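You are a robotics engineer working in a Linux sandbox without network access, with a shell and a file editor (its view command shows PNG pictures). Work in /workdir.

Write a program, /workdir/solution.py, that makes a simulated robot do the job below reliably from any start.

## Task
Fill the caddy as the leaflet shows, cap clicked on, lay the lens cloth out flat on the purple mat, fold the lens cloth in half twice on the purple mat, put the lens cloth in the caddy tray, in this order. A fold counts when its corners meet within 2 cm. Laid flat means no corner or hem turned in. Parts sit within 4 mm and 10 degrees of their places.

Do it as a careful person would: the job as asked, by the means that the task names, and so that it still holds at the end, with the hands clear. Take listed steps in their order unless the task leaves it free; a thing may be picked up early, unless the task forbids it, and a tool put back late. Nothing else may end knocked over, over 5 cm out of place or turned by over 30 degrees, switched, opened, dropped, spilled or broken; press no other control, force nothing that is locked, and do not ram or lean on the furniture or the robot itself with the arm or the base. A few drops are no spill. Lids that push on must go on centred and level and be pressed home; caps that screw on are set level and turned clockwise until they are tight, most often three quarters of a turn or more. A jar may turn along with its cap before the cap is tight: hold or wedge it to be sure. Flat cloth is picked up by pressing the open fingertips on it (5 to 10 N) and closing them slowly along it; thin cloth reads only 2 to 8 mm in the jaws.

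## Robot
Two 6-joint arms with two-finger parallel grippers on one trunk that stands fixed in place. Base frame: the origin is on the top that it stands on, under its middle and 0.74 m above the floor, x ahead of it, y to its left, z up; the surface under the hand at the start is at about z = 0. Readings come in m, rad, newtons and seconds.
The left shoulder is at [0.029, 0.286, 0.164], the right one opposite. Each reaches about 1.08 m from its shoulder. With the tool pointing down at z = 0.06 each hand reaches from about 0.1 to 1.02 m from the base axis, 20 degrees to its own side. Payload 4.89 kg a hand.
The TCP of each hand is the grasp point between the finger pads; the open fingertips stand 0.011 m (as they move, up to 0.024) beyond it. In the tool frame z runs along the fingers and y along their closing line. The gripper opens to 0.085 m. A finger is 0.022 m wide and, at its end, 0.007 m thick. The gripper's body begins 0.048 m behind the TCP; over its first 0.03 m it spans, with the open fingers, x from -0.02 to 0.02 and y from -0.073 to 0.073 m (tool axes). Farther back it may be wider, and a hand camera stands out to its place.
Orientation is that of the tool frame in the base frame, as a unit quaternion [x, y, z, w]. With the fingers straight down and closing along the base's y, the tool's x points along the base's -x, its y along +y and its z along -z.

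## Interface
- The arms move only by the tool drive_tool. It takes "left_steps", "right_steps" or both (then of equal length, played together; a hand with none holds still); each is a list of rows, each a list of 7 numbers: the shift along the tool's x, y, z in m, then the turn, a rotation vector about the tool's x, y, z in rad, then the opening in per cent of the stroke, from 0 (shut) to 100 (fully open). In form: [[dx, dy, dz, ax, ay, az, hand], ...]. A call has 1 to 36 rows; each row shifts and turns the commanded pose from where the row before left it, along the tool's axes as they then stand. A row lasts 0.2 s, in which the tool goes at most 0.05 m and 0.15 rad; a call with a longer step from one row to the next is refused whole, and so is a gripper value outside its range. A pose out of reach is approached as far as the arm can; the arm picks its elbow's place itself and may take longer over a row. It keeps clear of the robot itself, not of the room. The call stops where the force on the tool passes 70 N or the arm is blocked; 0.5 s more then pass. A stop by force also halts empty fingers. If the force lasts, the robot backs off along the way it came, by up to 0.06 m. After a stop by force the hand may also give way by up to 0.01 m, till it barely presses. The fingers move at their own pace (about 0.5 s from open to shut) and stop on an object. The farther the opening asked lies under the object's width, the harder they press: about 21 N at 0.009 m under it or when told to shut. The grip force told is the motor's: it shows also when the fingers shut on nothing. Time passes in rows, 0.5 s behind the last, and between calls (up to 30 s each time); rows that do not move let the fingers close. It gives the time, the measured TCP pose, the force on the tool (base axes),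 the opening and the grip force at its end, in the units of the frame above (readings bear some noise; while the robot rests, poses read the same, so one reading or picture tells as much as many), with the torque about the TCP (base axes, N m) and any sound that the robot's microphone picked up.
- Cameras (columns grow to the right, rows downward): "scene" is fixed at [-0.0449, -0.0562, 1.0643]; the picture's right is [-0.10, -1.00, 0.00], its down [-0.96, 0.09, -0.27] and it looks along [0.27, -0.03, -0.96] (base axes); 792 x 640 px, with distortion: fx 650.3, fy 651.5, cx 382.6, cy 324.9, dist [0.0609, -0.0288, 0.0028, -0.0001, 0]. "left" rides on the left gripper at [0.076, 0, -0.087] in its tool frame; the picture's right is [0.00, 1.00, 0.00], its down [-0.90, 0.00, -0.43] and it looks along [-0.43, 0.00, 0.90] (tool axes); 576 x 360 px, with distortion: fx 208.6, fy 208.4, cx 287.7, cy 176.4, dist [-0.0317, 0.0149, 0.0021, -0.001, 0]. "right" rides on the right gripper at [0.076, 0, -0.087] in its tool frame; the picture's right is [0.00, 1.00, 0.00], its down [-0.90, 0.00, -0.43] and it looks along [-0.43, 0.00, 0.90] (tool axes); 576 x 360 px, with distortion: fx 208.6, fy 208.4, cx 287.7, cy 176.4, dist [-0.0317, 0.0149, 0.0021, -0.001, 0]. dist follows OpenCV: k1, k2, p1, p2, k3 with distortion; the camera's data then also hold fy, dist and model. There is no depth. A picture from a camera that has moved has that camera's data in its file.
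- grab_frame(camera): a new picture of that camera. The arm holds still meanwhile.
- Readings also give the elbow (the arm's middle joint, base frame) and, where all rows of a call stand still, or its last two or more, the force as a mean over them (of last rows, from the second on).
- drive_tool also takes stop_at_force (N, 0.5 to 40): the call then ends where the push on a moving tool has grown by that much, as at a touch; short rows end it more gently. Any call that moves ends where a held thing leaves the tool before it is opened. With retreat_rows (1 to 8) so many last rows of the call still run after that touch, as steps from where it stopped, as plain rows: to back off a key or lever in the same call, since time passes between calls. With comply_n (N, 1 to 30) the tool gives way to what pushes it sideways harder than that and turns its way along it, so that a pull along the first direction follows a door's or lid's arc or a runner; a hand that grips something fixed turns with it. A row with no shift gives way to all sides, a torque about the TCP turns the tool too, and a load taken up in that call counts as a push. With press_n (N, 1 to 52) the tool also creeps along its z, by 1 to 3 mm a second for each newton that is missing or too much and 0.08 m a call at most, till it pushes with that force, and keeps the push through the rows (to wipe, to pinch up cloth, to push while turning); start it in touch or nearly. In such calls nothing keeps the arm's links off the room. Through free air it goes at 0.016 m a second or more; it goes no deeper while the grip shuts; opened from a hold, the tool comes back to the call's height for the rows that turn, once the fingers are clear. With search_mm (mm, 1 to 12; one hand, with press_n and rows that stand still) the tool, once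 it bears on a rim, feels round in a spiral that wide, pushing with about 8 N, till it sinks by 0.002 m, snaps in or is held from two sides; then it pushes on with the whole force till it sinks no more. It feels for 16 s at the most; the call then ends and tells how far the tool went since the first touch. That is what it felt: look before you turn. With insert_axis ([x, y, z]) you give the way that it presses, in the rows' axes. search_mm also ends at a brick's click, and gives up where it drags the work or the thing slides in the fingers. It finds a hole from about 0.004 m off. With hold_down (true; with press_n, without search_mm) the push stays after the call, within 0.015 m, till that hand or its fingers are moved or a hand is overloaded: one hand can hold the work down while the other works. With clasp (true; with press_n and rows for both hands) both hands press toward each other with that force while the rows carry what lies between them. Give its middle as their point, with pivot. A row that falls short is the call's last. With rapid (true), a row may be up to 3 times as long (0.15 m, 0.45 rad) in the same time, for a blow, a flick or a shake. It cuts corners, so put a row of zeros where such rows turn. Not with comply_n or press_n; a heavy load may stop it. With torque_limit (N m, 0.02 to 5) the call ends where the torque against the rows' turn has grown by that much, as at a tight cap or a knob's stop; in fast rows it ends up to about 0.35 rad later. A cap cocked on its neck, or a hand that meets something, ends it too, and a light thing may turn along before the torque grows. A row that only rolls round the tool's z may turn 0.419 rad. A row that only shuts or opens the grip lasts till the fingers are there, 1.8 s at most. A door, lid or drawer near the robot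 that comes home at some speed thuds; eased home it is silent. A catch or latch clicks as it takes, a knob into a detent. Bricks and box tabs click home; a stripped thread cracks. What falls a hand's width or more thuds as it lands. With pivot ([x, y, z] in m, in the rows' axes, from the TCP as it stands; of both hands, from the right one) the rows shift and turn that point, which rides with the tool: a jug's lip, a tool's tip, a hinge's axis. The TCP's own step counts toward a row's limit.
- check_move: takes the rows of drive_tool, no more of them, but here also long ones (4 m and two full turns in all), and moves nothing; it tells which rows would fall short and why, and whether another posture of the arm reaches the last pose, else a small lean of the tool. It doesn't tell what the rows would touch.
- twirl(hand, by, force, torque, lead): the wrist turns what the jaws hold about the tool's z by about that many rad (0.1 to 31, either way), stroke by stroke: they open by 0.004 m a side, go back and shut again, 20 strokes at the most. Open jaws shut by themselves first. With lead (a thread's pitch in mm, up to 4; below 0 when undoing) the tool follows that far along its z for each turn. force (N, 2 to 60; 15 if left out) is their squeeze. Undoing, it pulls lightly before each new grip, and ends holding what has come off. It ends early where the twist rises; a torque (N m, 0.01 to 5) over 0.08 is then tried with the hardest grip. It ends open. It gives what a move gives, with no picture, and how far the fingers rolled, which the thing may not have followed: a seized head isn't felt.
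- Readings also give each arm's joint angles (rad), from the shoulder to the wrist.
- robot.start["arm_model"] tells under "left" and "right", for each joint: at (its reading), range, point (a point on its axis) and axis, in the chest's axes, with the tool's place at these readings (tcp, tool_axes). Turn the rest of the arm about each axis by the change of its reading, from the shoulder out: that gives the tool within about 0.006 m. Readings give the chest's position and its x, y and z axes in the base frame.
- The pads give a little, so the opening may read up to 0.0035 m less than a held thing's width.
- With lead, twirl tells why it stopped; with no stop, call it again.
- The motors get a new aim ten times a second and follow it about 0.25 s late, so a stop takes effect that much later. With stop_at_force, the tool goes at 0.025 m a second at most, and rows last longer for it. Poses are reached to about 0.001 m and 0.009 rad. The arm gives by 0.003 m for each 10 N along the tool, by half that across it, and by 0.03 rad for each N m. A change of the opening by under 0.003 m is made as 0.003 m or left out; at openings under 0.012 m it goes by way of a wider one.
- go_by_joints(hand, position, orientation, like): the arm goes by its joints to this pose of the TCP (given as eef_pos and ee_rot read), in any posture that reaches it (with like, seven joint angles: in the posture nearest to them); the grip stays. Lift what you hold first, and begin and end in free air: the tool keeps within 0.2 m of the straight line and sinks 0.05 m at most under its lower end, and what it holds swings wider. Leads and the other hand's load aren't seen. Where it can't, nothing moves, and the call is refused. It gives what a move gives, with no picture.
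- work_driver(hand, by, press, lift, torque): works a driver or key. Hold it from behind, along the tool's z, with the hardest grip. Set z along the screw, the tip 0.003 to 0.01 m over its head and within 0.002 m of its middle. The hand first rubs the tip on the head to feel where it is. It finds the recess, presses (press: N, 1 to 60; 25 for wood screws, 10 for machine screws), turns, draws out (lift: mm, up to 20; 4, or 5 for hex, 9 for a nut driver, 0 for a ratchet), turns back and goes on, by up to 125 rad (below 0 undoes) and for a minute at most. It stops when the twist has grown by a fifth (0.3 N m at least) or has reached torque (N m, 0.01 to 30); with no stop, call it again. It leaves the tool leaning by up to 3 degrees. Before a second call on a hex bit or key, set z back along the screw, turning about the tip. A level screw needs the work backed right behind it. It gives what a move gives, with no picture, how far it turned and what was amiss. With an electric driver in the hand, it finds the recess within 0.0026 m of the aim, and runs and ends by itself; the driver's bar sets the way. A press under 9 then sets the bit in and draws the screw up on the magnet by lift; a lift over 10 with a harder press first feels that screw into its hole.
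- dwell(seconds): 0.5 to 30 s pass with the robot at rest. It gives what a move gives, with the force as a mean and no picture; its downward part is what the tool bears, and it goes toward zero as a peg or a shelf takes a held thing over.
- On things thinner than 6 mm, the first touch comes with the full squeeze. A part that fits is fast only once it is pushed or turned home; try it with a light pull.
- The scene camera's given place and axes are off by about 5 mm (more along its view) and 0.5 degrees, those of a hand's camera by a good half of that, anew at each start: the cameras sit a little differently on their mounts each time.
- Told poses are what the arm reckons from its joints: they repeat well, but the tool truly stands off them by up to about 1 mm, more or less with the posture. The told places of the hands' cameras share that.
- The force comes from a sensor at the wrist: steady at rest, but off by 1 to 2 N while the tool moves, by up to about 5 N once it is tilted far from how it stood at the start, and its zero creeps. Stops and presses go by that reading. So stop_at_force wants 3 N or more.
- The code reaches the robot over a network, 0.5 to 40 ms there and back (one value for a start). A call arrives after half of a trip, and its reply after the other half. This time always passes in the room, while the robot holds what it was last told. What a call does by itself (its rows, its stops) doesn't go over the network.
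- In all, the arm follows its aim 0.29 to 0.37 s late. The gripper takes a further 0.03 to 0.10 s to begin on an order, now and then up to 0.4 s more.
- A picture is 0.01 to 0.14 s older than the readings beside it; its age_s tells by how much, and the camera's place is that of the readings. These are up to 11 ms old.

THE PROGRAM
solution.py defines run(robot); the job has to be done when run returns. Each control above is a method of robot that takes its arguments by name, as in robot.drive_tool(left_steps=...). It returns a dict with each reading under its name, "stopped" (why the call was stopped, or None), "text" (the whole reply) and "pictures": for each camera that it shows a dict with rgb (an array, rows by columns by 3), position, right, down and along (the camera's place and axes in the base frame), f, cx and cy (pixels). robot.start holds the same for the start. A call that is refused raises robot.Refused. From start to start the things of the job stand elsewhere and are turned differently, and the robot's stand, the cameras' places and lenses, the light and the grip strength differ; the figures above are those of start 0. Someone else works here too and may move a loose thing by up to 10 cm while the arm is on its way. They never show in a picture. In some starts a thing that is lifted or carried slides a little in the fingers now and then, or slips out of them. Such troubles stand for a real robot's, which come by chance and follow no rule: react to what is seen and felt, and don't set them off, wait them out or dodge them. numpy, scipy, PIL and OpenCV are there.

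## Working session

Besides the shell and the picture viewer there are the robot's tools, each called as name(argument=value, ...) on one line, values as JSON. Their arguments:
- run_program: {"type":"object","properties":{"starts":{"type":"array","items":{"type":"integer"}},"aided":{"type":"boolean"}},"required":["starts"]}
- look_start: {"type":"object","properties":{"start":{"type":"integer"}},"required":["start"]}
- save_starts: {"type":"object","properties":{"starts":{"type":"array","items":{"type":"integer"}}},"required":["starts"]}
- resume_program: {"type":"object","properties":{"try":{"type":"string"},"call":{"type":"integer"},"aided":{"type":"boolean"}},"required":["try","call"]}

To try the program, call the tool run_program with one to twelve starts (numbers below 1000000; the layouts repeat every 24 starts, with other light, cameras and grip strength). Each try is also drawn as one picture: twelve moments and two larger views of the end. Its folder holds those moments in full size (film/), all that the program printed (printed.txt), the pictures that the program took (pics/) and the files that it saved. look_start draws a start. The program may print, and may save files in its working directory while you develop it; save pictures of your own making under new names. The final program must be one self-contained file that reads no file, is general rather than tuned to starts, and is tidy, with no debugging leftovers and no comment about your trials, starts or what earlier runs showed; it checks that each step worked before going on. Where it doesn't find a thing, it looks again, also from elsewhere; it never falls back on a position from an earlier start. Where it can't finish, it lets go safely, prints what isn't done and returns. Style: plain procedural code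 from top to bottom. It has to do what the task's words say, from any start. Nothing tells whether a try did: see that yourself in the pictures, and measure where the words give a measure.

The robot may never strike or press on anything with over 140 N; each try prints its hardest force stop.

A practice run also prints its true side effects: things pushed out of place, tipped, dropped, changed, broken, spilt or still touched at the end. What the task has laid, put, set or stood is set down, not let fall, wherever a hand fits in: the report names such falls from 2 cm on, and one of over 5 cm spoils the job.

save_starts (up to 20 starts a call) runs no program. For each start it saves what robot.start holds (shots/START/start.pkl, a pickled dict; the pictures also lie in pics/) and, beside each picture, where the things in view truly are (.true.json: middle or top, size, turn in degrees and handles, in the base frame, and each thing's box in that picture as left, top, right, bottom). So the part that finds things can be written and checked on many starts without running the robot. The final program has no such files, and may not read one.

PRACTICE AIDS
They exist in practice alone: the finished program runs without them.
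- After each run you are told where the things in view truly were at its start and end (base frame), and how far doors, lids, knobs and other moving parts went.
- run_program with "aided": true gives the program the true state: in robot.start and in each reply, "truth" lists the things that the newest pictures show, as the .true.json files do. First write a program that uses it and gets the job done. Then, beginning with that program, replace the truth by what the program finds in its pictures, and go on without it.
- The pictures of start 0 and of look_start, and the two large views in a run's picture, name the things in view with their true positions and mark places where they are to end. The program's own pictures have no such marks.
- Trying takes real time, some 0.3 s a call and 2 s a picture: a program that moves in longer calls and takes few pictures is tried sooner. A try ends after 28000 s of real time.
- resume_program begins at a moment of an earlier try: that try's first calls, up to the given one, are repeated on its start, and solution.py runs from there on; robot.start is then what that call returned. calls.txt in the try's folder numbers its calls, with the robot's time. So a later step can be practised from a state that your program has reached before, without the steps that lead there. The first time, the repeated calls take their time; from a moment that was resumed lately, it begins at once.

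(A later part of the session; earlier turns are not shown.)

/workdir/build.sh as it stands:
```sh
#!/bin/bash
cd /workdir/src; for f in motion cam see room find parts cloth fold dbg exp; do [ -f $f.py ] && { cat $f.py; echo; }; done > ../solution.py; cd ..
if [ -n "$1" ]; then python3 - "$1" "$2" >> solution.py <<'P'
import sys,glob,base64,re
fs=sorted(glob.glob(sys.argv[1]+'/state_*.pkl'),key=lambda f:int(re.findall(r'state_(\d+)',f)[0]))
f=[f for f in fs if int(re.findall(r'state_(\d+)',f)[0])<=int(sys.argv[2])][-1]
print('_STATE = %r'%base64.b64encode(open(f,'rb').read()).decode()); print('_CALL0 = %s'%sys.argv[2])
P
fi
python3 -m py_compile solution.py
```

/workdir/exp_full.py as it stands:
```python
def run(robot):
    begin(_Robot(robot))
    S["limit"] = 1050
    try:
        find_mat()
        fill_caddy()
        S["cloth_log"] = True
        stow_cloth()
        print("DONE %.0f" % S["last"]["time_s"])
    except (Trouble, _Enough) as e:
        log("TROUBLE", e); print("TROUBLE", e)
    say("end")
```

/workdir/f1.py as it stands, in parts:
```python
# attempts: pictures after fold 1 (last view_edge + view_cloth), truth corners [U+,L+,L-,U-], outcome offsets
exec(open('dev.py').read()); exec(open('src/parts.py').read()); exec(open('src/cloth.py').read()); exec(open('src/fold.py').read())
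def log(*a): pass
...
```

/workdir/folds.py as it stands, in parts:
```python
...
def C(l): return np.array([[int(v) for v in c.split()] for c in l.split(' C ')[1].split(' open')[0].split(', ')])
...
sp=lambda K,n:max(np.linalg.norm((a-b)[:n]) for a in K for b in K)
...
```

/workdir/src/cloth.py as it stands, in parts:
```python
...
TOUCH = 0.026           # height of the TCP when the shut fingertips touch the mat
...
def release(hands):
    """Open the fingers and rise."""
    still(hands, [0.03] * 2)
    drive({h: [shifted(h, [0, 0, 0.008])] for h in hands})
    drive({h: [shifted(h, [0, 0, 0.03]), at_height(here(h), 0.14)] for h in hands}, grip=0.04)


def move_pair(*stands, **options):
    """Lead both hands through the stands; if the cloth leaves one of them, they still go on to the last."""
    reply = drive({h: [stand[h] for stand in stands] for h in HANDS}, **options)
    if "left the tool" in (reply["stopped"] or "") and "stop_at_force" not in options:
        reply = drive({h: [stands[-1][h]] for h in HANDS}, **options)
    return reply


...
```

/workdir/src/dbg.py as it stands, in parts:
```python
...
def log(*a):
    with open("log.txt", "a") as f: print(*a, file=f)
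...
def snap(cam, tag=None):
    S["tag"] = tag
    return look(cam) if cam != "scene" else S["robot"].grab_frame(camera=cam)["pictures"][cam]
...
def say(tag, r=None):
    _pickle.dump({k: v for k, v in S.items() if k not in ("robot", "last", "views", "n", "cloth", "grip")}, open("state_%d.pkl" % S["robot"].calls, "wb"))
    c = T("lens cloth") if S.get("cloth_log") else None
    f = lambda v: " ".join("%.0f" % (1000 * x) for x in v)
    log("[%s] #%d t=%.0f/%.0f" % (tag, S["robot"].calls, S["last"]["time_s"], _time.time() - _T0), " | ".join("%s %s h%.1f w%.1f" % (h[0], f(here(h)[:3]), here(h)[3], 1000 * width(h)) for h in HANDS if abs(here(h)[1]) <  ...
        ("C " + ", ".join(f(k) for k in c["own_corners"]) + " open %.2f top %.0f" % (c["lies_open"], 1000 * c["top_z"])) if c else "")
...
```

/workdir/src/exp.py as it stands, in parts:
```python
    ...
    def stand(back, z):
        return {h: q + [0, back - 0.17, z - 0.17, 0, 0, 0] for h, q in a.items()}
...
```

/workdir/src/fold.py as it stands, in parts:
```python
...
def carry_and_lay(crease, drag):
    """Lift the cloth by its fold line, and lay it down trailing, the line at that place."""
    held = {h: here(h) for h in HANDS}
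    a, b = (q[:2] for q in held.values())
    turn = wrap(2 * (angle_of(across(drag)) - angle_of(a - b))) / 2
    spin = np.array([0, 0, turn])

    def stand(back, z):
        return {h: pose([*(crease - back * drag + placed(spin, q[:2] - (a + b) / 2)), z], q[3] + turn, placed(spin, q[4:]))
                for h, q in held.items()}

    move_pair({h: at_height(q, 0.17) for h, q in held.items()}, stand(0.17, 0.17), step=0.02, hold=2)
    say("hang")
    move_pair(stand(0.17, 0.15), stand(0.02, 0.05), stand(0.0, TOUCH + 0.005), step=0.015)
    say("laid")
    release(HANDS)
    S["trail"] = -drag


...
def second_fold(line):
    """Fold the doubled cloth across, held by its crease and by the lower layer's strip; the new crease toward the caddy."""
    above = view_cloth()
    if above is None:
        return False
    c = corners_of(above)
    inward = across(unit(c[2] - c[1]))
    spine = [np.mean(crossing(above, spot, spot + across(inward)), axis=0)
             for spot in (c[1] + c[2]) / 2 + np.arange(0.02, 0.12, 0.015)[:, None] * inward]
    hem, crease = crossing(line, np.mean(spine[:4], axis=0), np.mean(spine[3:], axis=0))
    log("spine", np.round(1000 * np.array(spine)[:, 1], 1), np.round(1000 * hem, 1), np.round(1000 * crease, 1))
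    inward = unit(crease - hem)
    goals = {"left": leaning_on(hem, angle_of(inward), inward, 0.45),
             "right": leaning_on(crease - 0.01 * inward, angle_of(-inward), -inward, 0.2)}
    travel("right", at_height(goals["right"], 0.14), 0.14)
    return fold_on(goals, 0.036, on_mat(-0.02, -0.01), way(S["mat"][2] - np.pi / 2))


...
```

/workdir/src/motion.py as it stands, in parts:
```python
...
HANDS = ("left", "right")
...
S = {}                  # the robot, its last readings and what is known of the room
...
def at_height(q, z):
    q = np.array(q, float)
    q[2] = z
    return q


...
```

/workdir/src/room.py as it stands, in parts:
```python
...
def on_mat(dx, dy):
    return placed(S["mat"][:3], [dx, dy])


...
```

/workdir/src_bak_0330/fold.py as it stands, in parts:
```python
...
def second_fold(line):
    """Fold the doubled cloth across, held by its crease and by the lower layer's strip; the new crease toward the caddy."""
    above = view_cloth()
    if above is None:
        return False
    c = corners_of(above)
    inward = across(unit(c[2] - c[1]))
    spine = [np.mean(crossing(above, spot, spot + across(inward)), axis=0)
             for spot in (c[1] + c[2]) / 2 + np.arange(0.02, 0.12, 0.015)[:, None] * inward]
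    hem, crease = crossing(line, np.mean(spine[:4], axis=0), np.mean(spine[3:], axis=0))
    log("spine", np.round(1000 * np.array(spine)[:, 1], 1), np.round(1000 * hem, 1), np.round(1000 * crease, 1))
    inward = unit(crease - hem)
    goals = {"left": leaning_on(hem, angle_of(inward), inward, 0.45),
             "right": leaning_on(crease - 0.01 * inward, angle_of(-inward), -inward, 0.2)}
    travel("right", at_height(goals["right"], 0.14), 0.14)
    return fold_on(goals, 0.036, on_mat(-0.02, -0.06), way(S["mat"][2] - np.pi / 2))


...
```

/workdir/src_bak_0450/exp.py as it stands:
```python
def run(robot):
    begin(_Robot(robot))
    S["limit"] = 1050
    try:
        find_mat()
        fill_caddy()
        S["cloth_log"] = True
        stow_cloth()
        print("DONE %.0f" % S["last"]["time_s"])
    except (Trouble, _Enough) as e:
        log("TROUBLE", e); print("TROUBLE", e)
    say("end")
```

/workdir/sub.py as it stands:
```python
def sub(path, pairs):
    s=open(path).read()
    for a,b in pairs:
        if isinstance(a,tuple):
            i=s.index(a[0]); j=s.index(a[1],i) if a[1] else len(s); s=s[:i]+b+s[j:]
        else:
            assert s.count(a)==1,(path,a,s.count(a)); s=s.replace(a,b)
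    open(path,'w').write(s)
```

resume_program(try="runs/051_start85", call=233, aided=true)

```text
start 85: the program ran to its end; ended at 461 s after 9 calls; force stops 0; side effects: polishing cloth is still touched; picture: runs/068_start85/film.png
truly, at the start (base frame, m): dust brush middle [0.601, 0.299, 0.007], turned 33.0 degrees; swab tube middle [0.399, 0.284, 0.036], turned 16.0 degrees; mist bottle middle [0.251, 0.243, 0.05], turned 100.0 degrees; mist bottle cap middle [0.323, 0.232, 0.013], turned 168.0 degrees; lens cloth middle [0.09, 0.184, 0.017], its own corners [[0.184, 0.16, 0.006], [0.163, 0.239, 0.011], [0.002, 0.163, 0.001], [0.094, 0.082, 0.001]], 26% lying open; purple mat top [0.38, 0.01, 0.002], turned -90.0 degrees; caddy tray top [0.322, -0.282, 0.004], turned -90.0 degrees; leaflet middle [0.637, 0.68, 0.133], turned -90.0 degrees; thumb nut middle [0.485, 0.49, 0.009], turned -90.0 degrees; thumb nut middle [0.485, 0.542, 0.009], turned -90.0 degrees; thumb nut middle [0.485, 0.594, 0.009], turned -90.0 degrees; leaflet middle [0.645, -0.35, 0.133], turned -90.0 degrees; thumb nut middle [0.485, 0.646, 0.009], turned -90.0 degrees; top pad middle [0.42, 0.465, 0.006], turned -90.0 degrees; new screen middle [0.42, 0.608, 0.01], turned -90.0 degrees; cleaning caddy middle [0.35, -0.282, 0.01], turned -90.0 degrees
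truly, at the end (base frame, m): dust brush middle [0.445, -0.283, 0.022], turned -90.0 degrees; swab tube middle [0.444, -0.356, 0.04], turned -44.0 degrees; mist bottle middle [0.444, -0.206, 0.054], turned 43.0 degrees; mist bottle cap middle [0.444, -0.206, 0.094], turned 100.0 degrees; lens cloth middle [0.35, -0.02, 0.009], its own corners [[0.415, 0.046, 0.003], [0.408, 0.009, 0.004], [0.411, 0.047, 0.006], [0.416, 0.047, 0.004]], 24% lying open; purple mat top [0.38, 0.01, 0.002], turned -90.0 degrees; caddy tray top [0.322, -0.282, 0.004], turned -90.0 degrees; cleaning caddy middle [0.35, -0.282, 0.01], turned -90.0 degrees; leaflet middle [0.645, -0.35, 0.133], turned -90.0 degrees
0.16    6  -3 |   1 -23 |  -4 -21 z 3  4  3 10 <23>
0.12    4  -2 |   0 -25 |  -7 -34 z 3  3  3  4 <35>
0.08    4  -5 |   0 -27 |  -7 -40 z 6  3  3 13 <41>
0.05    4  -8 |   0  -8 |  -9 -46 z 5  3  3 10 <47>
0.02    4  -7 |   0  -7 |  -8 -46 z 5  3  3  9 <47>
-0.02   4  -6 |   0  -6 |  -8 -45 z 5  4  3  6 <46>
-0.06   4  -5 |   0  -5 |  -7 -43 z 4  5  3  4 <44>
-0.08   5   0 |   4  -1 |  -3 -38 z 4  6  3  4 <39>
```

```bash
cd /workdir; cp exp_full.py src/exp.py; python3 - <<'E'
from sub import sub
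sub('src/fold.py',[(('    move_pair({h: at_height(q, 0.17) for h, q in held.items()}','    release(HANDS)\n    S["trail"] = -drag'),
'''    second = abs(drag[1]) > 0.5
    far = 0.24 if second else 0.21
    move_pair({h: at_height(q, 0.17) for h, q in held.items()}, stand(far, 0.17), step=0.02, hold=2)
    for k in range(3 if second else 2):
        if k:
            move_pair(stand(0.06, 0.06), stand(far - 0.06, 0.17), stand(far, 0.17), step=0.02, hold=2)
        say("hang%d" % (1 + second))
        move_pair(stand(far - 0.03, 0.15), stand(far - 0.1, 0.13), step=0.03, hold=1)
        if second: snap("left", "a"); say("skim_a")
        move_pair(stand(far - 0.15, 0.11), step=0.015, hold=1)
        if second: snap("left", "b"); say("skim_b")
        move_pair(stand(0.02, 0.05), stand(0.0, TOUCH + 0.005), step=0.015)
        say("laid%d" % (1 + second))
'''),("on_mat(-0.02, -0.01)","on_mat(-0.02, -0.06)")])
E
sed -n '/^def carry_and_lay/,/^def fold_on/p' src/fold.py; sed -i 's/S\["limit"\] = 1050/S["limit"] = 900/' src/exp.py; ./build.sh
```

```text
def carry_and_lay(crease, drag):
    """Lift the cloth by its fold line, and lay it down trailing, the line at that place."""
    held = {h: here(h) for h in HANDS}
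    a, b = (q[:2] for q in held.values())
    turn = wrap(2 * (angle_of(across(drag)) - angle_of(a - b))) / 2
    spin = np.array([0, 0, turn])

    def stand(back, z):
        return {h: pose([*(crease - back * drag + placed(spin, q[:2] - (a + b) / 2)), z], q[3] + turn, placed(spin, q[4:]))
                for h, q in held.items()}

    second = abs(drag[1]) > 0.5
    far = 0.24 if second else 0.21
    move_pair({h: at_height(q, 0.17) for h, q in held.items()}, stand(far, 0.17), step=0.02, hold=2)
    for k in range(3 if second else 2):
        if k:
            move_pair(stand(0.06, 0.06), stand(far - 0.06, 0.17), stand(far, 0.17), step=0.02, hold=2)
        say("hang%d" % (1 + second))
        move_pair(stand(far - 0.03, 0.15), stand(far - 0.1, 0.13), step=0.03, hold=1)
        if second: snap("left", "a"); say("skim_a")
        move_pair(stand(far - 0.15, 0.11), step=0.015, hold=1)
        if second: snap("left", "b"); say("skim_b")
        move_pair(stand(0.02, 0.05), stand(0.0, TOUCH + 0.005), step=0.015)
        say("laid%d" % (1 + second))
    release(HANDS)
    S["trail"] = -drag


def fold_on(goals, opening, crease, drag):
```

run_program(starts=[103,104,105,106,107,108,109,110,111,112,113,114], aided=true)

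```text
start 103: the program ran to its end; ended at 903 s after 492 calls; force stops 0; side effects: none; picture: runs/069_start103/film.png
truly, at the start (base frame, m): dust brush middle [0.336, 0.219, 0.007], turned 73.0 degrees; swab tube middle [0.362, 0.296, 0.036], turned -179.0 degrees; mist bottle middle [0.514, 0.205, 0.05], turned 80.0 degrees; mist bottle cap middle [0.201, 0.287, 0.013], turned -64.0 degrees; lens cloth middle [0.127, 0.214, 0.018], its own corners [[0.221, 0.205, 0.003], [0.188, 0.278, 0.009], [0.057, 0.189, 0.001], [0.146, 0.104, 0.001]], 25% lying open; purple mat top [0.38, 0.01, 0.002], turned -90.0 degrees; caddy tray top [0.322, -0.282, 0.004], turned -90.0 degrees; leaflet middle [0.643, -0.336, 0.133], turned -91.0 degrees; cleaning caddy middle [0.35, -0.282, 0.01], turned -90.0 degrees; top pad middle [0.42, 0.465, 0.006], turned -90.0 degrees; thumb nut middle [0.485, 0.49, 0.009], turned -90.0 degrees; thumb nut middle [0.485, 0.542, 0.009], turned -90.0 degrees; pressure plate middle [0.295, 0.48, 0.02], turned -90.0 degrees; thumb nut middle [0.485, 0.594, 0.009], turned -90.0 degrees; new screen middle [0.42, 0.608, 0.01], turned -90.0 degrees
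truly, at the end (base frame, m): dust brush middle [0.442, -0.283, 0.022], turned -91.0 degrees; swab tube middle [0.443, -0.357, 0.04], turned 121.0 degrees; mist bottle middle [0.443, -0.206, 0.054], turned 35.0 degrees; mist bottle cap middle [0.443, -0.206, 0.094], turned -139.0 degrees; lens cloth middle [0.394, 0.019, 0.004], its own corners [[0.533, 0.15, 0.003], [0.503, -0.108, 0.011], [0.253, -0.112, 0.008], [0.26, 0.159, 0.009]], 98% lying open; purple mat top [0.38, 0.01, 0.002], turned -90.0 degrees; caddy tray top [0.321, -0.283, 0.004], turned -90.0 degrees; top pad middle [0.42, 0.465, 0.006], turned -90.0 degrees; thumb nut middle [0.485, 0.49, 0.009], turned -90.0 degrees; thumb nut middle [0.485, 0.542, 0.009], turned -90.0 degrees; pressure plate middle [0.295, 0.48, 0.02], turned -90.0 degrees; thumb nut middle [0.485, 0.594, 0.009], turned -90.0 degrees; new screen middle [0.42, 0.608, 0.01], turned -90.0 degrees; thumb nut middle [0.485, 0.646, 0.009], turned -90.0 degrees; leaflet middle [0.637, 0.68, 0.133], turned -90.0 degrees; press base middle [0.3, 0.68, 0.035], turned -90.0 degrees
TROUBLE

start 104: the program ran to its end; ended at 795 s after 394 calls; force stops 0; side effects: none; picture: runs/069_start104/film.png
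truly, at the start (base frame, m): dust brush middle [0.219, 0.278, 0.007], turned -157.0 degrees; swab tube middle [0.55, 0.202, 0.036], turned 57.0 degrees; mist bottle middle [0.41, 0.315, 0.05], turned 62.0 degrees; mist bottle cap middle [0.568, 0.135, 0.013], turned 86.0 degrees; lens cloth middle [0.047, 0.223, 0.016], its own corners [[0.146, 0.215, 0.012], [0.112, 0.288, 0.007], [-0.013, 0.198, 0.001], [0.048, 0.111, 0.001]], 27% lying open; purple mat top [0.38, 0.01, 0.002], turned -90.0 degrees; caddy tray top [0.322, -0.282, 0.004], turned -90.0 degrees; leaflet middle [0.635, -0.341, 0.133], turned -92.0 degrees; cleaning caddy middle [0.35, -0.282, 0.01], turned -90.0 degrees; thumb nut middle [0.485, 0.49, 0.009], turned -90.0 degrees; top pad middle [0.42, 0.465, 0.006], turned -90.0 degrees; thumb nut middle [0.485, 0.542, 0.009], turned -90.0 degrees; thumb nut middle [0.485, 0.594, 0.009], turned -90.0 degrees; leaflet middle [0.636, 0.68, 0.133], turned -90.0 degrees
truly, at the end (base frame, m): dust brush middle [0.445, -0.283, 0.022], turned -90.0 degrees; swab tube middle [0.444, -0.357, 0.04], turned 12.0 degrees; mist bottle middle [0.445, -0.207, 0.054], turned 2.0 degrees; mist bottle cap middle [0.445, -0.207, 0.094], turned 57.0 degrees; lens cloth middle [0.326, -0.281, 0.01], its own corners [[0.398, -0.217, 0.008], [0.385, -0.221, 0.005], [0.389, -0.218, 0.02], [0.394, -0.218, 0.02]], 26% lying open; purple mat top [0.38, 0.01, 0.002], turned -90.0 degrees; caddy tray top [0.322, -0.282, 0.004], turned -90.0 degrees; cleaning caddy middle [0.35, -0.282, 0.01], turned -90.0 degrees; leaflet middle [0.635, -0.341, 0.133], turned -92.0 degrees
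DONE 794

start 105: the program ran to its end; ended at 961 s after 479 calls; force stops 0; side effects: none; picture: runs/069_start105/film.png
truly, at the start (base frame, m): dust brush middle [0.32, 0.191, 0.007], turned -134.0 degrees; swab tube middle [0.441, 0.166, 0.036], turned 24.0 degrees; mist bottle middle [0.535, 0.232, 0.05], turned -176.0 degrees; mist bottle cap middle [0.071, 0.152, 0.013], turned -24.0 degrees; lens cloth middle [0.031, 0.221, 0.018], its own corners [[0.107, 0.161, 0.018], [0.112, 0.244, 0.013], [-0.046, 0.241, 0.001], [-0.029, 0.13, 0.001]], 24% lying open; purple mat top [0.33, -0.04, 0.002], turned -90.0 degrees; caddy tray top [0.272, -0.332, 0.004], turned -90.0 degrees; leaflet middle [0.594, -0.387, 0.133], turned -92.0 degrees; thumb nut middle [0.435, 0.44, 0.009], turned -90.0 degrees; top pad middle [0.37, 0.415, 0.006], turned -90.0 degrees; thumb nut middle [0.435, 0.492, 0.009], turned -90.0 degrees; cleaning caddy middle [0.3, -0.332, 0.01], turned -90.0 degrees; thumb nut middle [0.435, 0.544, 0.009], turned -90.0 degrees
truly, at the end (base frame, m): dust brush middle [0.39, -0.331, 0.022], turned -91.0 degrees; swab tube middle [0.39, -0.405, 0.04], turned -20.0 degrees; mist bottle middle [0.391, -0.255, 0.054], turned 139.0 degrees; mist bottle cap middle [0.391, -0.255, 0.094], turned -100.0 degrees; lens cloth middle [0.273, -0.025, 0.017], its own corners [[0.327, -0.037, 0.007], [0.273, 0.116, 0.003], [0.317, 0.077, 0.02], [0.31, -0.136, 0.003]], 35% lying open; purple mat top [0.33, -0.04, 0.002], turned -90.0 degrees; caddy tray top [0.268, -0.33, 0.004], turned -90.0 degrees; top pad middle [0.37, 0.415, 0.006], turned -90.0 degrees; thumb nut middle [0.435, 0.44, 0.009], turned -90.0 degrees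; thumb nut middle [0.435, 0.492, 0.009], turned -90.0 degrees; pressure plate middle [0.245, 0.43, 0.02], turned -90.0 degrees; thumb nut middle [0.435, 0.544, 0.009], turned -90.0 degrees; new screen middle [0.37, 0.558, 0.01], turned -90.0 degrees; thumb nut middle [0.435, 0.596, 0.009], turned -90.0 degrees; leaflet middle [0.587, 0.63, 0.133], turned -90.0 degrees; press base middle [0.25, 0.63, 0.035], turned -90.0 degrees
TROUBLE

start 106: the program ran to its end; ended at 907 s after 448 calls; force stops 0; side effects: none; picture: runs/069_start106/film.png
truly, at the start (base frame, m): dust brush middle [0.615, 0.185, 0.007], turned 131.0 degrees; swab tube middle [0.32, 0.305, 0.036], turned 143.0 degrees; mist bottle middle [0.422, 0.206, 0.05], turned 79.0 degrees; mist bottle cap middle [0.176, 0.265, 0.013], turned -167.0 degrees; lens cloth middle [0.047, 0.225, 0.019], its own corners [[0.138, 0.199, 0.004], [0.121, 0.267, 0.007], [-0.015, 0.2, 0.001], [0.035, 0.121, 0.001]], 24% lying open; purple mat top [0.38, 0.01, 0.002], turned -90.0 degrees; caddy tray top [0.322, -0.282, 0.004], turned -90.0 degrees; leaflet middle [0.634, -0.342, 0.133], turned -93.0 degrees; thumb nut middle [0.485, 0.49, 0.009], turned -90.0 degrees; top pad middle [0.42, 0.465, 0.006], turned -90.0 degrees; thumb nut middle [0.485, 0.542, 0.009], turned -90.0 degrees; cleaning caddy middle [0.35, -0.282, 0.01], turned -90.0 degrees; thumb nut middle [0.485, 0.594, 0.009], turned -90.0 degrees; leaflet middle [0.637, 0.68, 0.133], turned -90.0 degrees; pressure plate middle [0.295, 0.48, 0.02], turned -90.0 degrees; new screen middle [0.42, 0.608, 0.01], turned -90.0 degrees
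truly, at the end (base frame, m): dust brush middle [0.443, -0.283, 0.022], turned -90.0 degrees; swab tube middle [0.443, -0.357, 0.04], turned 82.0 degrees; mist bottle middle [0.444, -0.207, 0.054], turned 31.0 degrees; mist bottle cap middle [0.444, -0.207, 0.094], turned 118.0 degrees; lens cloth middle [0.391, 0.027, 0.005], its own corners [[0.263, 0.168, 0.003], [0.269, -0.079, 0.003], [0.517, -0.115, 0.009], [0.53, 0.152, 0.003]], 93% lying open; purple mat top [0.38, 0.01, 0.002], turned -90.0 degrees; caddy tray top [0.322, -0.283, 0.004], turned -90.0 degrees; top pad middle [0.42, 0.465, 0.006], turned -90.0 degrees; thumb nut middle [0.485, 0.49, 0.009], turned -90.0 degrees; thumb nut middle [0.485, 0.542, 0.009], turned -90.0 degrees; pressure plate middle [0.295, 0.48, 0.02], turned -90.0 degrees; thumb nut middle [0.485, 0.594, 0.009], turned -90.0 degrees; new screen middle [0.42, 0.608, 0.01], turned -90.0 degrees; thumb nut middle [0.485, 0.646, 0.009], turned -90.0 degrees; leaflet middle [0.637, 0.68, 0.133], turned -90.0 degrees; press base middle [0.3, 0.68, 0.035], turned -90.0 degrees
TROUBLE

start 107: the program ran to its end; ended at 583 s after 295 calls; force stops 1, the hardest at 70 N; side effects: none; picture: runs/069_start107/film.png
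truly, at the start (base frame, m): dust brush middle [0.457, 0.355, 0.007], turned 176.0 degrees; swab tube middle [0.519, 0.26, 0.036], turned 152.0 degrees; mist bottle middle [0.195, 0.179, 0.05], turned 149.0 degrees; mist bottle cap middle [0.273, 0.329, 0.013], turned 88.0 degrees; lens cloth middle [0.026, 0.221, 0.019], its own corners [[0.116, 0.212, 0.012], [0.082, 0.288, 0.013], [-0.025, 0.19, 0.002], [0.034, 0.11, 0.001]], 23% lying open; purple mat top [0.38, 0.01, 0.002], turned -90.0 degrees; caddy tray top [0.322, -0.282, 0.004], turned -90.0 degrees; thumb nut middle [0.485, 0.49, 0.009], turned -90.0 degrees; leaflet middle [0.633, -0.324, 0.133], turned -95.0 degrees; thumb nut middle [0.485, 0.542, 0.009], turned -90.0 degrees; top pad middle [0.42, 0.465, 0.006], turned -90.0 degrees; thumb nut middle [0.485, 0.594, 0.009], turned -90.0 degrees; leaflet middle [0.637, 0.68, 0.133], turned -90.0 degrees; new screen middle [0.42, 0.608, 0.01], turned -90.0 degrees; thumb nut middle [0.485, 0.646, 0.009], turned -90.0 degrees; cleaning caddy middle [0.35, -0.282, 0.01], turned -90.0 degrees
truly, at the end (base frame, m): dust brush middle [0.446, -0.286, 0.022], turned -90.0 degrees; swab tube middle [0.445, -0.358, 0.04], turned 115.0 degrees; mist bottle middle [0.447, -0.21, 0.054], turned 89.0 degrees; mist bottle cap middle [0.447, -0.21, 0.094], turned 30.0 degrees; lens cloth middle [0.325, -0.286, 0.009], its own corners [[0.393, -0.231, 0.005], [0.394, -0.226, 0.007], [0.399, -0.221, 0.009], [0.384, -0.222, 0.015]], 26% lying open; purple mat top [0.38, 0.01, 0.002], turned -90.0 degrees; caddy tray top [0.323, -0.283, 0.004], turned -90.0 degrees; cleaning caddy middle [0.351, -0.284, 0.01], turned -90.0 degrees; leaflet middle [0.633, -0.324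, 0.133], turned -95.0 degrees
DONE 584

start 108: the program ran to its end; ended at 541 s after 275 calls; force stops 0; side effects: none; picture: runs/069_start108/film.png
truly, at the start (base frame, m): dust brush middle [0.33, 0.215, 0.007], turned -163.0 degrees; swab tube middle [0.353, 0.292, 0.036], turned -127.0 degrees; mist bottle middle [0.603, 0.243, 0.05], turned 133.0 degrees; mist bottle cap middle [0.247, 0.24, 0.013], turned 25.0 degrees; lens cloth middle [0.089, 0.232, 0.018], its own corners [[0.174, 0.18, 0.001], [0.178, 0.26, 0.011], [0.015, 0.239, 0.001], [0.046, 0.127, 0.001]], 27% lying open; purple mat top [0.38, 0.01, 0.002], turned -90.0 degrees; caddy tray top [0.322, -0.282, 0.004], turned -90.0 degrees; leaflet middle [0.632, -0.279, 0.133], turned -96.0 degrees; thumb nut middle [0.485, 0.49, 0.009], turned -90.0 degrees; top pad middle [0.42, 0.465, 0.006], turned -90.0 degrees; thumb nut middle [0.485, 0.542, 0.009], turned -90.0 degrees; thumb nut middle [0.485, 0.594, 0.009], turned -90.0 degrees; cleaning caddy middle [0.35, -0.282, 0.01], turned -90.0 degrees; pressure plate middle [0.295, 0.48, 0.02], turned -90.0 degrees; new screen middle [0.42, 0.608, 0.01], turned -90.0 degrees; leaflet middle [0.637, 0.68, 0.133], turned -90.0 degrees
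truly, at the end (base frame, m): dust brush middle [0.442, -0.283, 0.022], turned -90.0 degrees; swab tube middle [0.444, -0.357, 0.04], turned 173.0 degrees; mist bottle middle [0.444, -0.207, 0.054], turned 89.0 degrees; mist bottle cap middle [0.444, -0.207, 0.094], turned -30.0 degrees; lens cloth middle [0.323, -0.284, 0.009], its own corners [[0.391, -0.227, 0.006], [0.389, -0.225, 0.013], [0.394, -0.225, 0.011], [0.39, -0.224, 0.01]], 26% lying open; purple mat top [0.38, 0.01, 0.002], turned -90.0 degrees; caddy tray top [0.321, -0.282, 0.004], turned -90.0 degrees; cleaning caddy middle [0.349, -0.282, 0.01], turned -90.0 degrees; leaflet middle [0.632, -0.279, 0.133], turned -96.0 degrees
DONE 541

start 109: the program ran to its end; ended at 574 s after 297 calls; force stops 0; side effects: none; picture: runs/069_start109/film.png
truly, at the start (base frame, m): dust brush middle [0.601, 0.299, 0.007], turned 33.0 degrees; swab tube middle [0.399, 0.284, 0.036], turned 16.0 degrees; mist bottle middle [0.251, 0.243, 0.05], turned 100.0 degrees; mist bottle cap middle [0.323, 0.232, 0.013], turned 168.0 degrees; lens cloth middle [0.09, 0.184, 0.017], its own corners [[0.184, 0.16, 0.006], [0.163, 0.239, 0.011], [0.002, 0.163, 0.001], [0.094, 0.082, 0.001]], 26% lying open; purple mat top [0.38, 0.01, 0.002], turned -90.0 degrees; caddy tray top [0.322, -0.282, 0.004], turned -90.0 degrees; leaflet middle [0.645, -0.35, 0.133], turned -90.0 degrees; thumb nut middle [0.485, 0.49, 0.009], turned -90.0 degrees; cleaning caddy middle [0.35, -0.282, 0.01], turned -90.0 degrees; thumb nut middle [0.485, 0.542, 0.009], turned -90.0 degrees; top pad middle [0.42, 0.465, 0.006], turned -90.0 degrees; leaflet middle [0.637, 0.68, 0.133], turned -90.0 degrees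; thumb nut middle [0.485, 0.594, 0.009], turned -90.0 degrees
truly, at the end (base frame, m): dust brush middle [0.445, -0.284, 0.022], turned -90.0 degrees; swab tube middle [0.445, -0.357, 0.04], turned -45.0 degrees; mist bottle middle [0.445, -0.207, 0.054], turned 40.0 degrees; mist bottle cap middle [0.445, -0.207, 0.094], turned 105.0 degrees; lens cloth middle [0.325, -0.3, 0.009], its own corners [[0.392, -0.245, 0.005], [0.391, -0.234, 0.009], [0.395, -0.234, 0.011], [0.391, -0.24, 0.012]], 25% lying open; purple mat top [0.38, 0.01, 0.002], turned -90.0 degrees; caddy tray top [0.322, -0.282, 0.004], turned -90.0 degrees; cleaning caddy middle [0.35, -0.282, 0.01], turned -90.0 degrees; leaflet middle [0.645, -0.35, 0.133], turned -90.0 degrees
DONE 574

start 110: the program ran to its end; ended at 924 s after 488 calls; force stops 0; side effects: none; picture: runs/069_start110/film.png
truly, at the start (base frame, m): dust brush middle [0.596, 0.21, 0.007], turned -48.0 degrees; swab tube middle [0.493, 0.319, 0.036], turned -45.0 degrees; mist bottle middle [0.253, 0.234, 0.05], turned 33.0 degrees; mist bottle cap middle [0.133, 0.2, 0.013], turned -106.0 degrees; lens cloth middle [0.111, 0.238, 0.02], its own corners [[0.222, 0.218, 0.026], [0.196, 0.265, 0.008], [0.026, 0.241, 0.001], [0.078, 0.131, 0.001]], 27% lying open; caddy tray top [0.322, -0.282, 0.004], turned -90.0 degrees; leaflet middle [0.65, -0.339, 0.133], turned -90.0 degrees; thumb nut middle [0.485, 0.49, 0.009], turned -90.0 degrees; thumb nut middle [0.485, 0.542, 0.009], turned -90.0 degrees; leaflet middle [0.637, 0.68, 0.133], turned -90.0 degrees; top pad middle [0.42, 0.465, 0.006], turned -90.0 degrees; thumb nut middle [0.485, 0.594, 0.009], turned -90.0 degrees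; thumb nut middle [0.485, 0.646, 0.009], turned -90.0 degrees; new screen middle [0.42, 0.608, 0.01], turned -90.0 degrees; cleaning caddy middle [0.35, -0.282, 0.01], turned -90.0 degrees; pressure plate middle [0.295, 0.48, 0.02], turned -90.0 degrees
truly, at the end (base frame, m): dust brush middle [0.445, -0.284, 0.022], turned -90.0 degrees; swab tube middle [0.444, -0.357, 0.04], turned -90.0 degrees; mist bottle middle [0.444, -0.206, 0.054], turned -27.0 degrees; mist bottle cap middle [0.444, -0.206, 0.094], turned -179.0 degrees; lens cloth middle [0.441, 0.014, 0.008], its own corners [[0.502, -0.16, 0.004], [0.358, 0.033, 0.011], [0.489, 0.202, 0.005], [0.314, 0.006, 0.003]], 48% lying open; purple mat top [0.38, 0.01, 0.002], turned -90.0 degrees; caddy tray top [0.322, -0.282, 0.004], turned -90.0 degrees; top pad middle [0.42, 0.465, 0.006], turned -90.0 degrees; thumb nut middle [0.485, 0.49, 0.009], turned -90.0 degrees; thumb nut middle [0.485, 0.542, 0.009], turned -90.0 degrees; pressure plate middle [0.295, 0.48, 0.02], turned -90.0 degrees; thumb nut middle [0.485, 0.594, 0.009], turned -90.0 degrees; new screen middle [0.42, 0.608, 0.01], turned -90.0 degrees; thumb nut middle [0.485, 0.646, 0.009], turned -90.0 degrees; leaflet middle [0.637, 0.68, 0.133], turned -90.0 degrees; press base middle [0.3, 0.68, 0.035], turned -90.0 degrees
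TROUBLE

start 111: the program ran to its end; ended at 619 s after 317 calls; force stops 0; side effects: none; picture: runs/069_start111/film.png
truly, at the start (base frame, m): dust brush middle [0.338, 0.159, 0.007], turned 53.0 degrees; swab tube middle [0.27, 0.143, 0.036], turned -68.0 degrees; mist bottle middle [0.238, 0.249, 0.05], turned 18.0 degrees; mist bottle cap middle [0.534, 0.135, 0.013], turned -153.0 degrees; lens cloth middle [0.079, 0.145, 0.017], its own corners [[0.166, 0.117, 0.013], [0.152, 0.198, 0.012], [0.021, 0.116, 0.001], [0.094, 0.04, 0.001]], 26% lying open; purple mat top [0.38, -0.09, 0.002], turned -90.0 degrees; caddy tray top [0.322, -0.382, 0.004], turned -90.0 degrees; leaflet middle [0.64, -0.435, 0.133], turned -92.0 degrees; thumb nut middle [0.485, 0.39, 0.009], turned -90.0 degrees; top pad middle [0.42, 0.365, 0.006], turned -90.0 degrees; thumb nut middle [0.485, 0.442, 0.009], turned -90.0 degrees; pressure plate middle [0.295, 0.38, 0.02], turned -90.0 degrees; thumb nut middle [0.485, 0.494, 0.009], turned -90.0 degrees; cleaning caddy middle [0.35, -0.382, 0.01], turned -90.0 degrees; new screen middle [0.42, 0.508, 0.01], turned -90.0 degrees
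truly, at the end (base frame, m): dust brush middle [0.443, -0.378, 0.022], turned -90.0 degrees; swab tube middle [0.443, -0.453, 0.04], turned -4.0 degrees; mist bottle middle [0.444, -0.304, 0.054], turned -42.0 degrees; mist bottle cap middle [0.444, -0.304, 0.094], turned 162.0 degrees; lens cloth middle [0.321, -0.382, 0.009], its own corners [[0.382, -0.321, 0.019], [0.387, -0.321, 0.005], [0.384, -0.312, 0.005], [0.379, -0.31, 0.007]], 25% lying open; purple mat top [0.38, -0.09, 0.002], turned -90.0 degrees; caddy tray top [0.322, -0.378, 0.004], turned -90.0 degrees; cleaning caddy middle [0.35, -0.378, 0.01], turned -90.0 degrees; leaflet middle [0.64, -0.435, 0.133], turned -92.0 degrees
DONE 619

start 112: the program ran to its end; ended at 549 s after 269 calls; force stops 0; side effects: none; picture: runs/069_start112/film.png
truly, at the start (base frame, m): dust brush middle [0.409, 0.291, 0.007], turned -4.0 degrees; swab tube middle [0.472, 0.243, 0.036], turned 44.0 degrees; mist bottle middle [0.335, 0.18, 0.05], turned 167.0 degrees; mist bottle cap middle [0.126, 0.192, 0.013], turned -154.0 degrees; lens cloth middle [0.043, 0.241, 0.018], its own corners [[0.129, 0.206, 0.012], [0.101, 0.288, 0.023], [-0.024, 0.231, 0.001], [0.026, 0.135, 0.001]], 24% lying open; purple mat top [0.33, -0.04, 0.002], turned -90.0 degrees; caddy tray top [0.272, -0.332, 0.004], turned -90.0 degrees; leaflet middle [0.599, -0.386, 0.133], turned -90.0 degrees; thumb nut middle [0.435, 0.44, 0.009], turned -90.0 degrees; top pad middle [0.37, 0.415, 0.006], turned -90.0 degrees; cleaning caddy middle [0.3, -0.332, 0.01], turned -90.0 degrees; thumb nut middle [0.435, 0.492, 0.009], turned -90.0 degrees; thumb nut middle [0.435, 0.544, 0.009], turned -90.0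 degrees; pressure plate middle [0.245, 0.43, 0.02], turned -90.0 degrees
truly, at the end (base frame, m): dust brush middle [0.392, -0.338, 0.022], turned -91.0 degrees; swab tube middle [0.393, -0.408, 0.04], turned 3.0 degrees; mist bottle middle [0.396, -0.258, 0.054], turned 106.0 degrees; mist bottle cap middle [0.396, -0.258, 0.094], turned 99.0 degrees; lens cloth middle [0.273, -0.339, 0.011], its own corners [[0.338, -0.272, 0.009], [0.339, -0.272, 0.019], [0.339, -0.278, 0.017], [0.328, -0.274, 0.005]], 25% lying open; purple mat top [0.33, -0.04, 0.002], turned -90.0 degrees; caddy tray top [0.272, -0.333, 0.004], turned -91.0 degrees; cleaning caddy middle [0.3, -0.333, 0.01], turned -91.0 degrees; leaflet middle [0.599, -0.386, 0.133], turned -90.0 degrees
DONE 548

start 113: the program ran to its end; ended at 466 s after 248 calls; force stops 0; side effects: none; picture: runs/069_start113/film.png
truly, at the start (base frame, m): dust brush middle [0.565, 0.151, 0.007], turned -51.0 degrees; swab tube middle [0.405, 0.281, 0.036], turned -73.0 degrees; mist bottle middle [0.174, 0.226, 0.05], turned 38.0 degrees; mist bottle cap middle [0.44, 0.205, 0.013], turned 45.0 degrees; lens cloth middle [0.029, 0.215, 0.017], its own corners [[0.114, 0.168, 0.001], [0.117, 0.242, 0.011], [-0.047, 0.228, 0.001], [-0.005, 0.111, 0.001]], 27% lying open; purple mat top [0.33, -0.04, 0.002], turned -90.0 degrees; caddy tray top [0.272, -0.332, 0.004], turned -90.0 degrees; leaflet middle [0.595, -0.4, 0.133], turned -90.0 degrees; cleaning caddy middle [0.3, -0.332, 0.01], turned -90.0 degrees; thumb nut middle [0.435, 0.44, 0.009], turned -90.0 degrees; top pad middle [0.37, 0.415, 0.006], turned -90.0 degrees; thumb nut middle [0.435, 0.492, 0.009], turned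 -90.0 degrees
truly, at the end (base frame, m): dust brush middle [0.394, -0.333, 0.022], turned -90.0 degrees; swab tube middle [0.393, -0.407, 0.04], turned -133.0 degrees; mist bottle middle [0.395, -0.256, 0.054], turned -37.0 degrees; mist bottle cap middle [0.395, -0.256, 0.094], turned -1.0 degrees; lens cloth middle [0.271, -0.335, 0.009], its own corners [[0.335, -0.267, 0.008], [0.335, -0.275, 0.006], [0.332, -0.269, 0.018], [0.336, -0.266, 0.01]], 26% lying open; purple mat top [0.33, -0.04, 0.002], turned -90.0 degrees; caddy tray top [0.272, -0.332, 0.004], turned -90.0 degrees; cleaning caddy middle [0.3, -0.332, 0.01], turned -90.0 degrees; leaflet middle [0.595, -0.4, 0.133], turned -90.0 degrees
DONE 466

start 114: the program ran to its end; ended at 807 s after 403 calls; force stops 0; side effects: none; picture: runs/069_start114/film.png
truly, at the start (base frame, m): dust brush middle [0.328, 0.227, 0.007], turned -101.0 degrees; swab tube middle [0.148, 0.154, 0.036], turned -69.0 degrees; mist bottle middle [0.401, 0.305, 0.05], turned -82.0 degrees; mist bottle cap middle [0.176, 0.211, 0.013], turned 103.0 degrees; lens cloth middle [0.073, 0.227, 0.018], its own corners [[0.168, 0.22, 0.02], [0.139, 0.289, 0.016], [0.019, 0.209, 0.001], [0.083, 0.117, 0.001]], 25% lying open; purple mat top [0.38, 0.01, 0.002], turned -90.0 degrees; caddy tray top [0.322, -0.282, 0.004], turned -90.0 degrees; leaflet middle [0.642, -0.344, 0.133], turned -91.0 degrees; thumb nut middle [0.485, 0.49, 0.009], turned -90.0 degrees; cleaning caddy middle [0.35, -0.282, 0.01], turned -90.0 degrees; top pad middle [0.42, 0.465, 0.006], turned -90.0 degrees; thumb nut middle [0.485, 0.542, 0.009], turned -90.0 degrees; thumb nut middle [0.485, 0.594, 0.009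], turned -90.0 degrees
truly, at the end (base frame, m): dust brush middle [0.443, -0.282, 0.022], turned -90.0 degrees; swab tube middle [0.444, -0.357, 0.04], turned -144.0 degrees; mist bottle middle [0.444, -0.207, 0.054], turned -142.0 degrees; mist bottle cap middle [0.444, -0.207, 0.094], turned 19.0 degrees; lens cloth middle [0.329, -0.287, 0.009], its own corners [[0.399, -0.235, 0.005], [0.398, -0.227, 0.012], [0.4, -0.224, 0.016], [0.398, -0.235, 0.016]], 25% lying open; purple mat top [0.38, 0.01, 0.002], turned -90.0 degrees; caddy tray top [0.322, -0.282, 0.004], turned -90.0 degrees; cleaning caddy middle [0.35, -0.282, 0.01], turned -90.0 degrees; leaflet middle [0.642, -0.344, 0.133], turned -91.0 degrees
DONE 807
```

```bash
cd /workdir; cat folds.py | head -8; cat > folds3.py <<'E'
import sys,glob,numpy as np
from folds import C,sp
for p in sys.argv[1].split(','):
  for d in sorted(glob.glob(f'runs/{p}_*'),key=lambda f:int(f.split('start')[-1].split('_')[0])):
    idx=None; row=''; last=''
    for l in open(d+'/log.txt'):
        tag=l[1:l.find(']')] if l.startswith('[') else ''
        if ' C ' not in l: continue
        if tag=='hang1' and last!='laid1':
            if row: print(row)
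            row='%s %s %s f1'%(p,d.split('start')[-1],l.split()[1])
        if tag in('laid1','strip'):
            K=C(l); o=np.argsort(K[:,1]); idx=[*o[2:][np.argsort(K[o[2:],0])],*o[:2][np.argsort(K[o[:2],0])][::-1]]; K=K[idx]
            if tag=='laid1': row+=' [z%s  %3d %3d %3d %3d]'%(' '.join('%2d'%z for z in K[:,2]),*(K[0]-K[1])[:2],*(K[3]-K[2])[:2])
            else: sk=' strip[z%s  %3d %3d %3d %3d]'%(' '.join('%2d'%z for z in K[:,2]),*(K[0]-K[1])[:2],*(K[3]-K[2])[:2])
        if tag=='hang2' and last=='held': row+=sk+'\n       '
        if tag in ('laid2','quarter','tray'):
            K=C(l)[idx]; row+=' |%s '%tag[0]+' '.join('%3d'%v for v in (K-K[1])[[0,2,3],:2].ravel())+' <%2.0f>'%sp(K,2)
        last=tag
    if row: print(row)
E
python3 folds3.py 069; grep -h "STOP" runs/069_start107/log.txt | cut -c1-200
```

```text
# folds.py PREFIXES: per fold attempt, corner offsets after fold 1 and fold 2
import sys,glob,re,numpy as np
def C(l): return np.array([[int(v) for v in c.split()] for c in l.split(' C ')[1].split(' open')[0].split(', ')])
def attempts(d):
    out=[]; cur=None; lack=None
    for l in open(d+'/log.txt'):
        if l.startswith('   area') and float(l.split()[1])>0.9: lack=l.split(None,1)[1].strip()
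        if l.startswith('[strip]') and ' C ' in l: cur={'one':C(l),'lack':lack}
069 103 #219 f1 [z 3  5  8  7   -1  -2  -2  -4] [z 3  5  9  7   -2  -2  -1  -3] strip[z 7  3  7  8   -6   1  -5   4]
        |l -10  -3  -2   0  -3 -11 <11> |l  -6  -5  -1   2 -10  -5 <11> |l   5 -11   3   0   4 -15 <16> |q   5 -11   3   0   3 -16 <16>
069 104 #168 f1 [z 5  3 17 14   -1  -4  -4   4] [z 6  3 13 15    0  -3   0  -3] strip[z 5  3 18 16   -8  -4  -1   2]
        |l -19  -5 -21   2 -28   1 <28> |l -22  -3 -21   3 -27   6 <28> |l -23  -4 -22   3 -28   5 <28> |q -24  -2 -21   1 -27   4 <27>
069 104 #322 f1 [z11 14 17  6    0  -1  -2  -3] [z11 14 19  6    0  -2   0  -3] strip[z14 11  7 17   -8   0  -7   5]
        |l  -7  -1   9   1  -1  -4 <16> |l  -7  -1   6   2  -6  -4 <13> |l  -8  -1   5   1  -6  -5 <13> |q  -7  -1   5   1  -6  -6 <13> |t  -5   0   4   1  -9  -3 <14>
069 105 #195 f1 [z11  3  3  5    0  -1  -4   4] [z13  3  3  5    0   0  -4   5] strip[z14  3  6  6   -8  -4 -13   4]
        |l 158 -51  53 -19 147 -57 <166> |l 178 -38  52   9 166 -49 <182> |l 184 -32  63 -10 180 -35 <187> |q 184 -31  62  -8 180 -35 <187>
069 105 #403 f1 [z 5  6 10 20   -3 -12  -2  -8] [z 5  7  9 19   -3 -11  -2  -8] strip[z 5  7  8 20   -9 -15  -4  -6]
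        |l -28   2 -74  15 -87  14 <88> |l -31   3 -76  16 -93  21 <95> |l -33   5 -79  16 -89  18 <91> |q -33   6 -77  17 -89  19 <91>
069 106 #179 f1 [z 3  9  5  4   -1   1  -1  -1] [z 3  9  6  4   -1   1  -1  -1] strip[z10  3  6  6   -6  -4  -7   1]
        |l -10  -5   3  -1  -6  -8 <14> |l  -5 -10   3  -2   0 -10 <11> |l  -5 -10   3  -2   1  -9 <11> |q  -5  -8   3  -1   1  -8 <11>
069 106 #339 f1 [z 3  7  4  9   -1   7   0  -1] [z 7  3  4  9   -2  -6   0  -2] strip[z 7  3  4  9   -4 -11  -8  -1]
        |l -22   1  -8  -1 -15  -1 <22> |l -25   2  -8   0 -14   0 <25> |l -27   2  -7  -1 -13  -1 <27> |q -27   1  -7  -3 -13  -3 <27>
069 107 #224 f1 [z 9  3  3  8    0  -6   0  -2] [z 9  4  3  8    0  -5   0  -1] strip[z 9  3  4  8   -6  -6  -9  -1]
        |l -17  -4  -6  -1  -5 -10 <17> |l -15  -5  -6  -3  -6  -7 <16> |l -16  -4  -6  -2  -7  -5 <16> |q -15  -4  -5  -4  -6  -7 <16> |t -15  -1  -5  -5  -6 -10 <15>
069 108 #203 f1 [z 5  6  5  4   -1   2  -2   1] [z 6  6  6  4   -2   2  -2   0] strip[z 7  7  4  5   -6  -3  -8   0]
        |l  -7   3  -1   3  -1  -1 < 8> |l  -6   3  -4   4  -3   1 < 7> |l  -5  -2  -4   0  -4  -1 < 5> |q  -5  -1  -5   0  -4  -1 < 5> |t  -5   0  -4   1  -3  -2 < 5>
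069 109 #225 f1 [z 3  4  3 12   -2   4  -1  -6] [z 3  4  3 11   -1   5  -2  -6] strip[z 5  3  3 12   -8  -4 -13  -5]
        |l  -6  -5  -2  -2  -1 -15 <15> |l  -5  -7  -3  -1   0 -13 <13> |l  -5  -8  -4   0  -3 -12 <12> |q  -5  -8  -4  -1  -2 -12 <12> |t  -4  -6  -4   0  -3 -11 <11>
069 110 #218 f1 [z 3  4 15 11   -1   7  -3   1] [z 3  5 13 10   -1   8  -3   1] strip[z 5  3 12 16   -7 -10  -2   2]
        |l  -5 -14 -15  -1  -6  -8 <16> |l   7 -23 -11  -2   9 -16 <28> |l  96 -68   3 -15 109 -56 <123> |q 100 -67   4 -16 110 -58 <124>
069 110 #397 f1 [z15 22  3  4  -17  -5   0  -2] [z15 22  3  4  -16  -5   0  -1] strip[z16 20  3  5   -6  -4  -7   0]
        |l -11   1   3   8   3  -3 <16> |l -16   2   1  11   3  -2 <19> |l -13   4   5  11   7  -2 <21> |q -11   3   7   9   8  -5 <21>
069 111 #234 f1 [z 3  9  5  4   -1   4  -1  -3] [z 9  3  5  4    0  -4  -1  -2] strip[z11  3  5  6   -6  -7  -7   3]
        |l  -1  -7   3  -2   2  -7 < 7> |l  -1 -11   4   0   8 -10 <13> |l   2 -14   6  -1  11 -12 <16> |q   2 -13   6  -1  11 -12 <16> |t   3 -11   5  -2   8 -11 <14>
069 112 #184 f1 [z11 10 10  7   -1   0  -1   2] [z12 10 10  7   -2   1  -1   1] strip[z12 10  7  8   -8  -1  -9  -1]
        |l  -7  -1   3  -1 -10  -4 <13> |l  -2  -4   4   1  -7  -4 <12> |l  -3  -5   0   0  -9  -6 <11> |q  -3  -5   0  -1  -9  -7 <11> |t   0  -6  -1   0 -11  -2 <12>
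069 113 #173 f1 [z10  3  4  3   -1  -3  -2  -2] [z10  3  5  4   -1  -2  -2  -3] strip[z 9  3  3  5   -9  -3  -7   2]
        |l  -9  -3  -3   0  -3  -9 < 9> |l  -7  -5   1  -1   1 -11 <11> |l  -6  -5   1  -1   2 -12 <12> |q  -6  -3   1  -1   2 -13 <13> |t  -4  -3  -1  -1  -1  -9 < 9>
069 114 #194 f1 [z 4  5  7  3   -1   0  -1  -4] [z 4  5  7  4   -1  -1  -2  -3] strip[z 7  4  5  7   -7   0  -6   5]
        |l  -7  -4   9   0  -2  -9 <16> |l  -3  -7  10   1   0  -8 <15> |l  -3  -7  11   2   3 -10 <17> |q  -2  -7  11   2   4 -10 <16>
069 114 #331 f1 [z 4 10 15  3   -2   1  -2  -1] [z 5 11 18  3   -1   2  -1  -1] strip[z11  6  3 16   -6  -2  -6   3]
        |l  -3 -10  -3  -3   1 -12 <12> |l  -4 -12  -4  -2   0 -12 <13> |l  -2 -14  -2  -2   1 -10 <14> |q  -1 -14  -2  -2   1 -10 <14> |t  -2 -11  -2  -3  -1 -11 <11>
  #78 t=133 STOP stopped in row 11 (right hand): the force on the tool changed by as much as was asked; the commanded pose now lies on the row's line, as far along as the tool g ['heard: snap']
  #155 t=286 STOP stopped in row 8 (left hand): the force on the tool passed its limit at 70 N (the readings are from after the stop); the commanded pose is now the measured one []
  #164 t=302 STOP stopped in row 2 (left hand): the held thing left the tool; the commanded pose is now the measured one []
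  #181 t=334 STOP stopped in row 2 (left hand): the held thing left the tool; the commanded pose is now the measured one []
```

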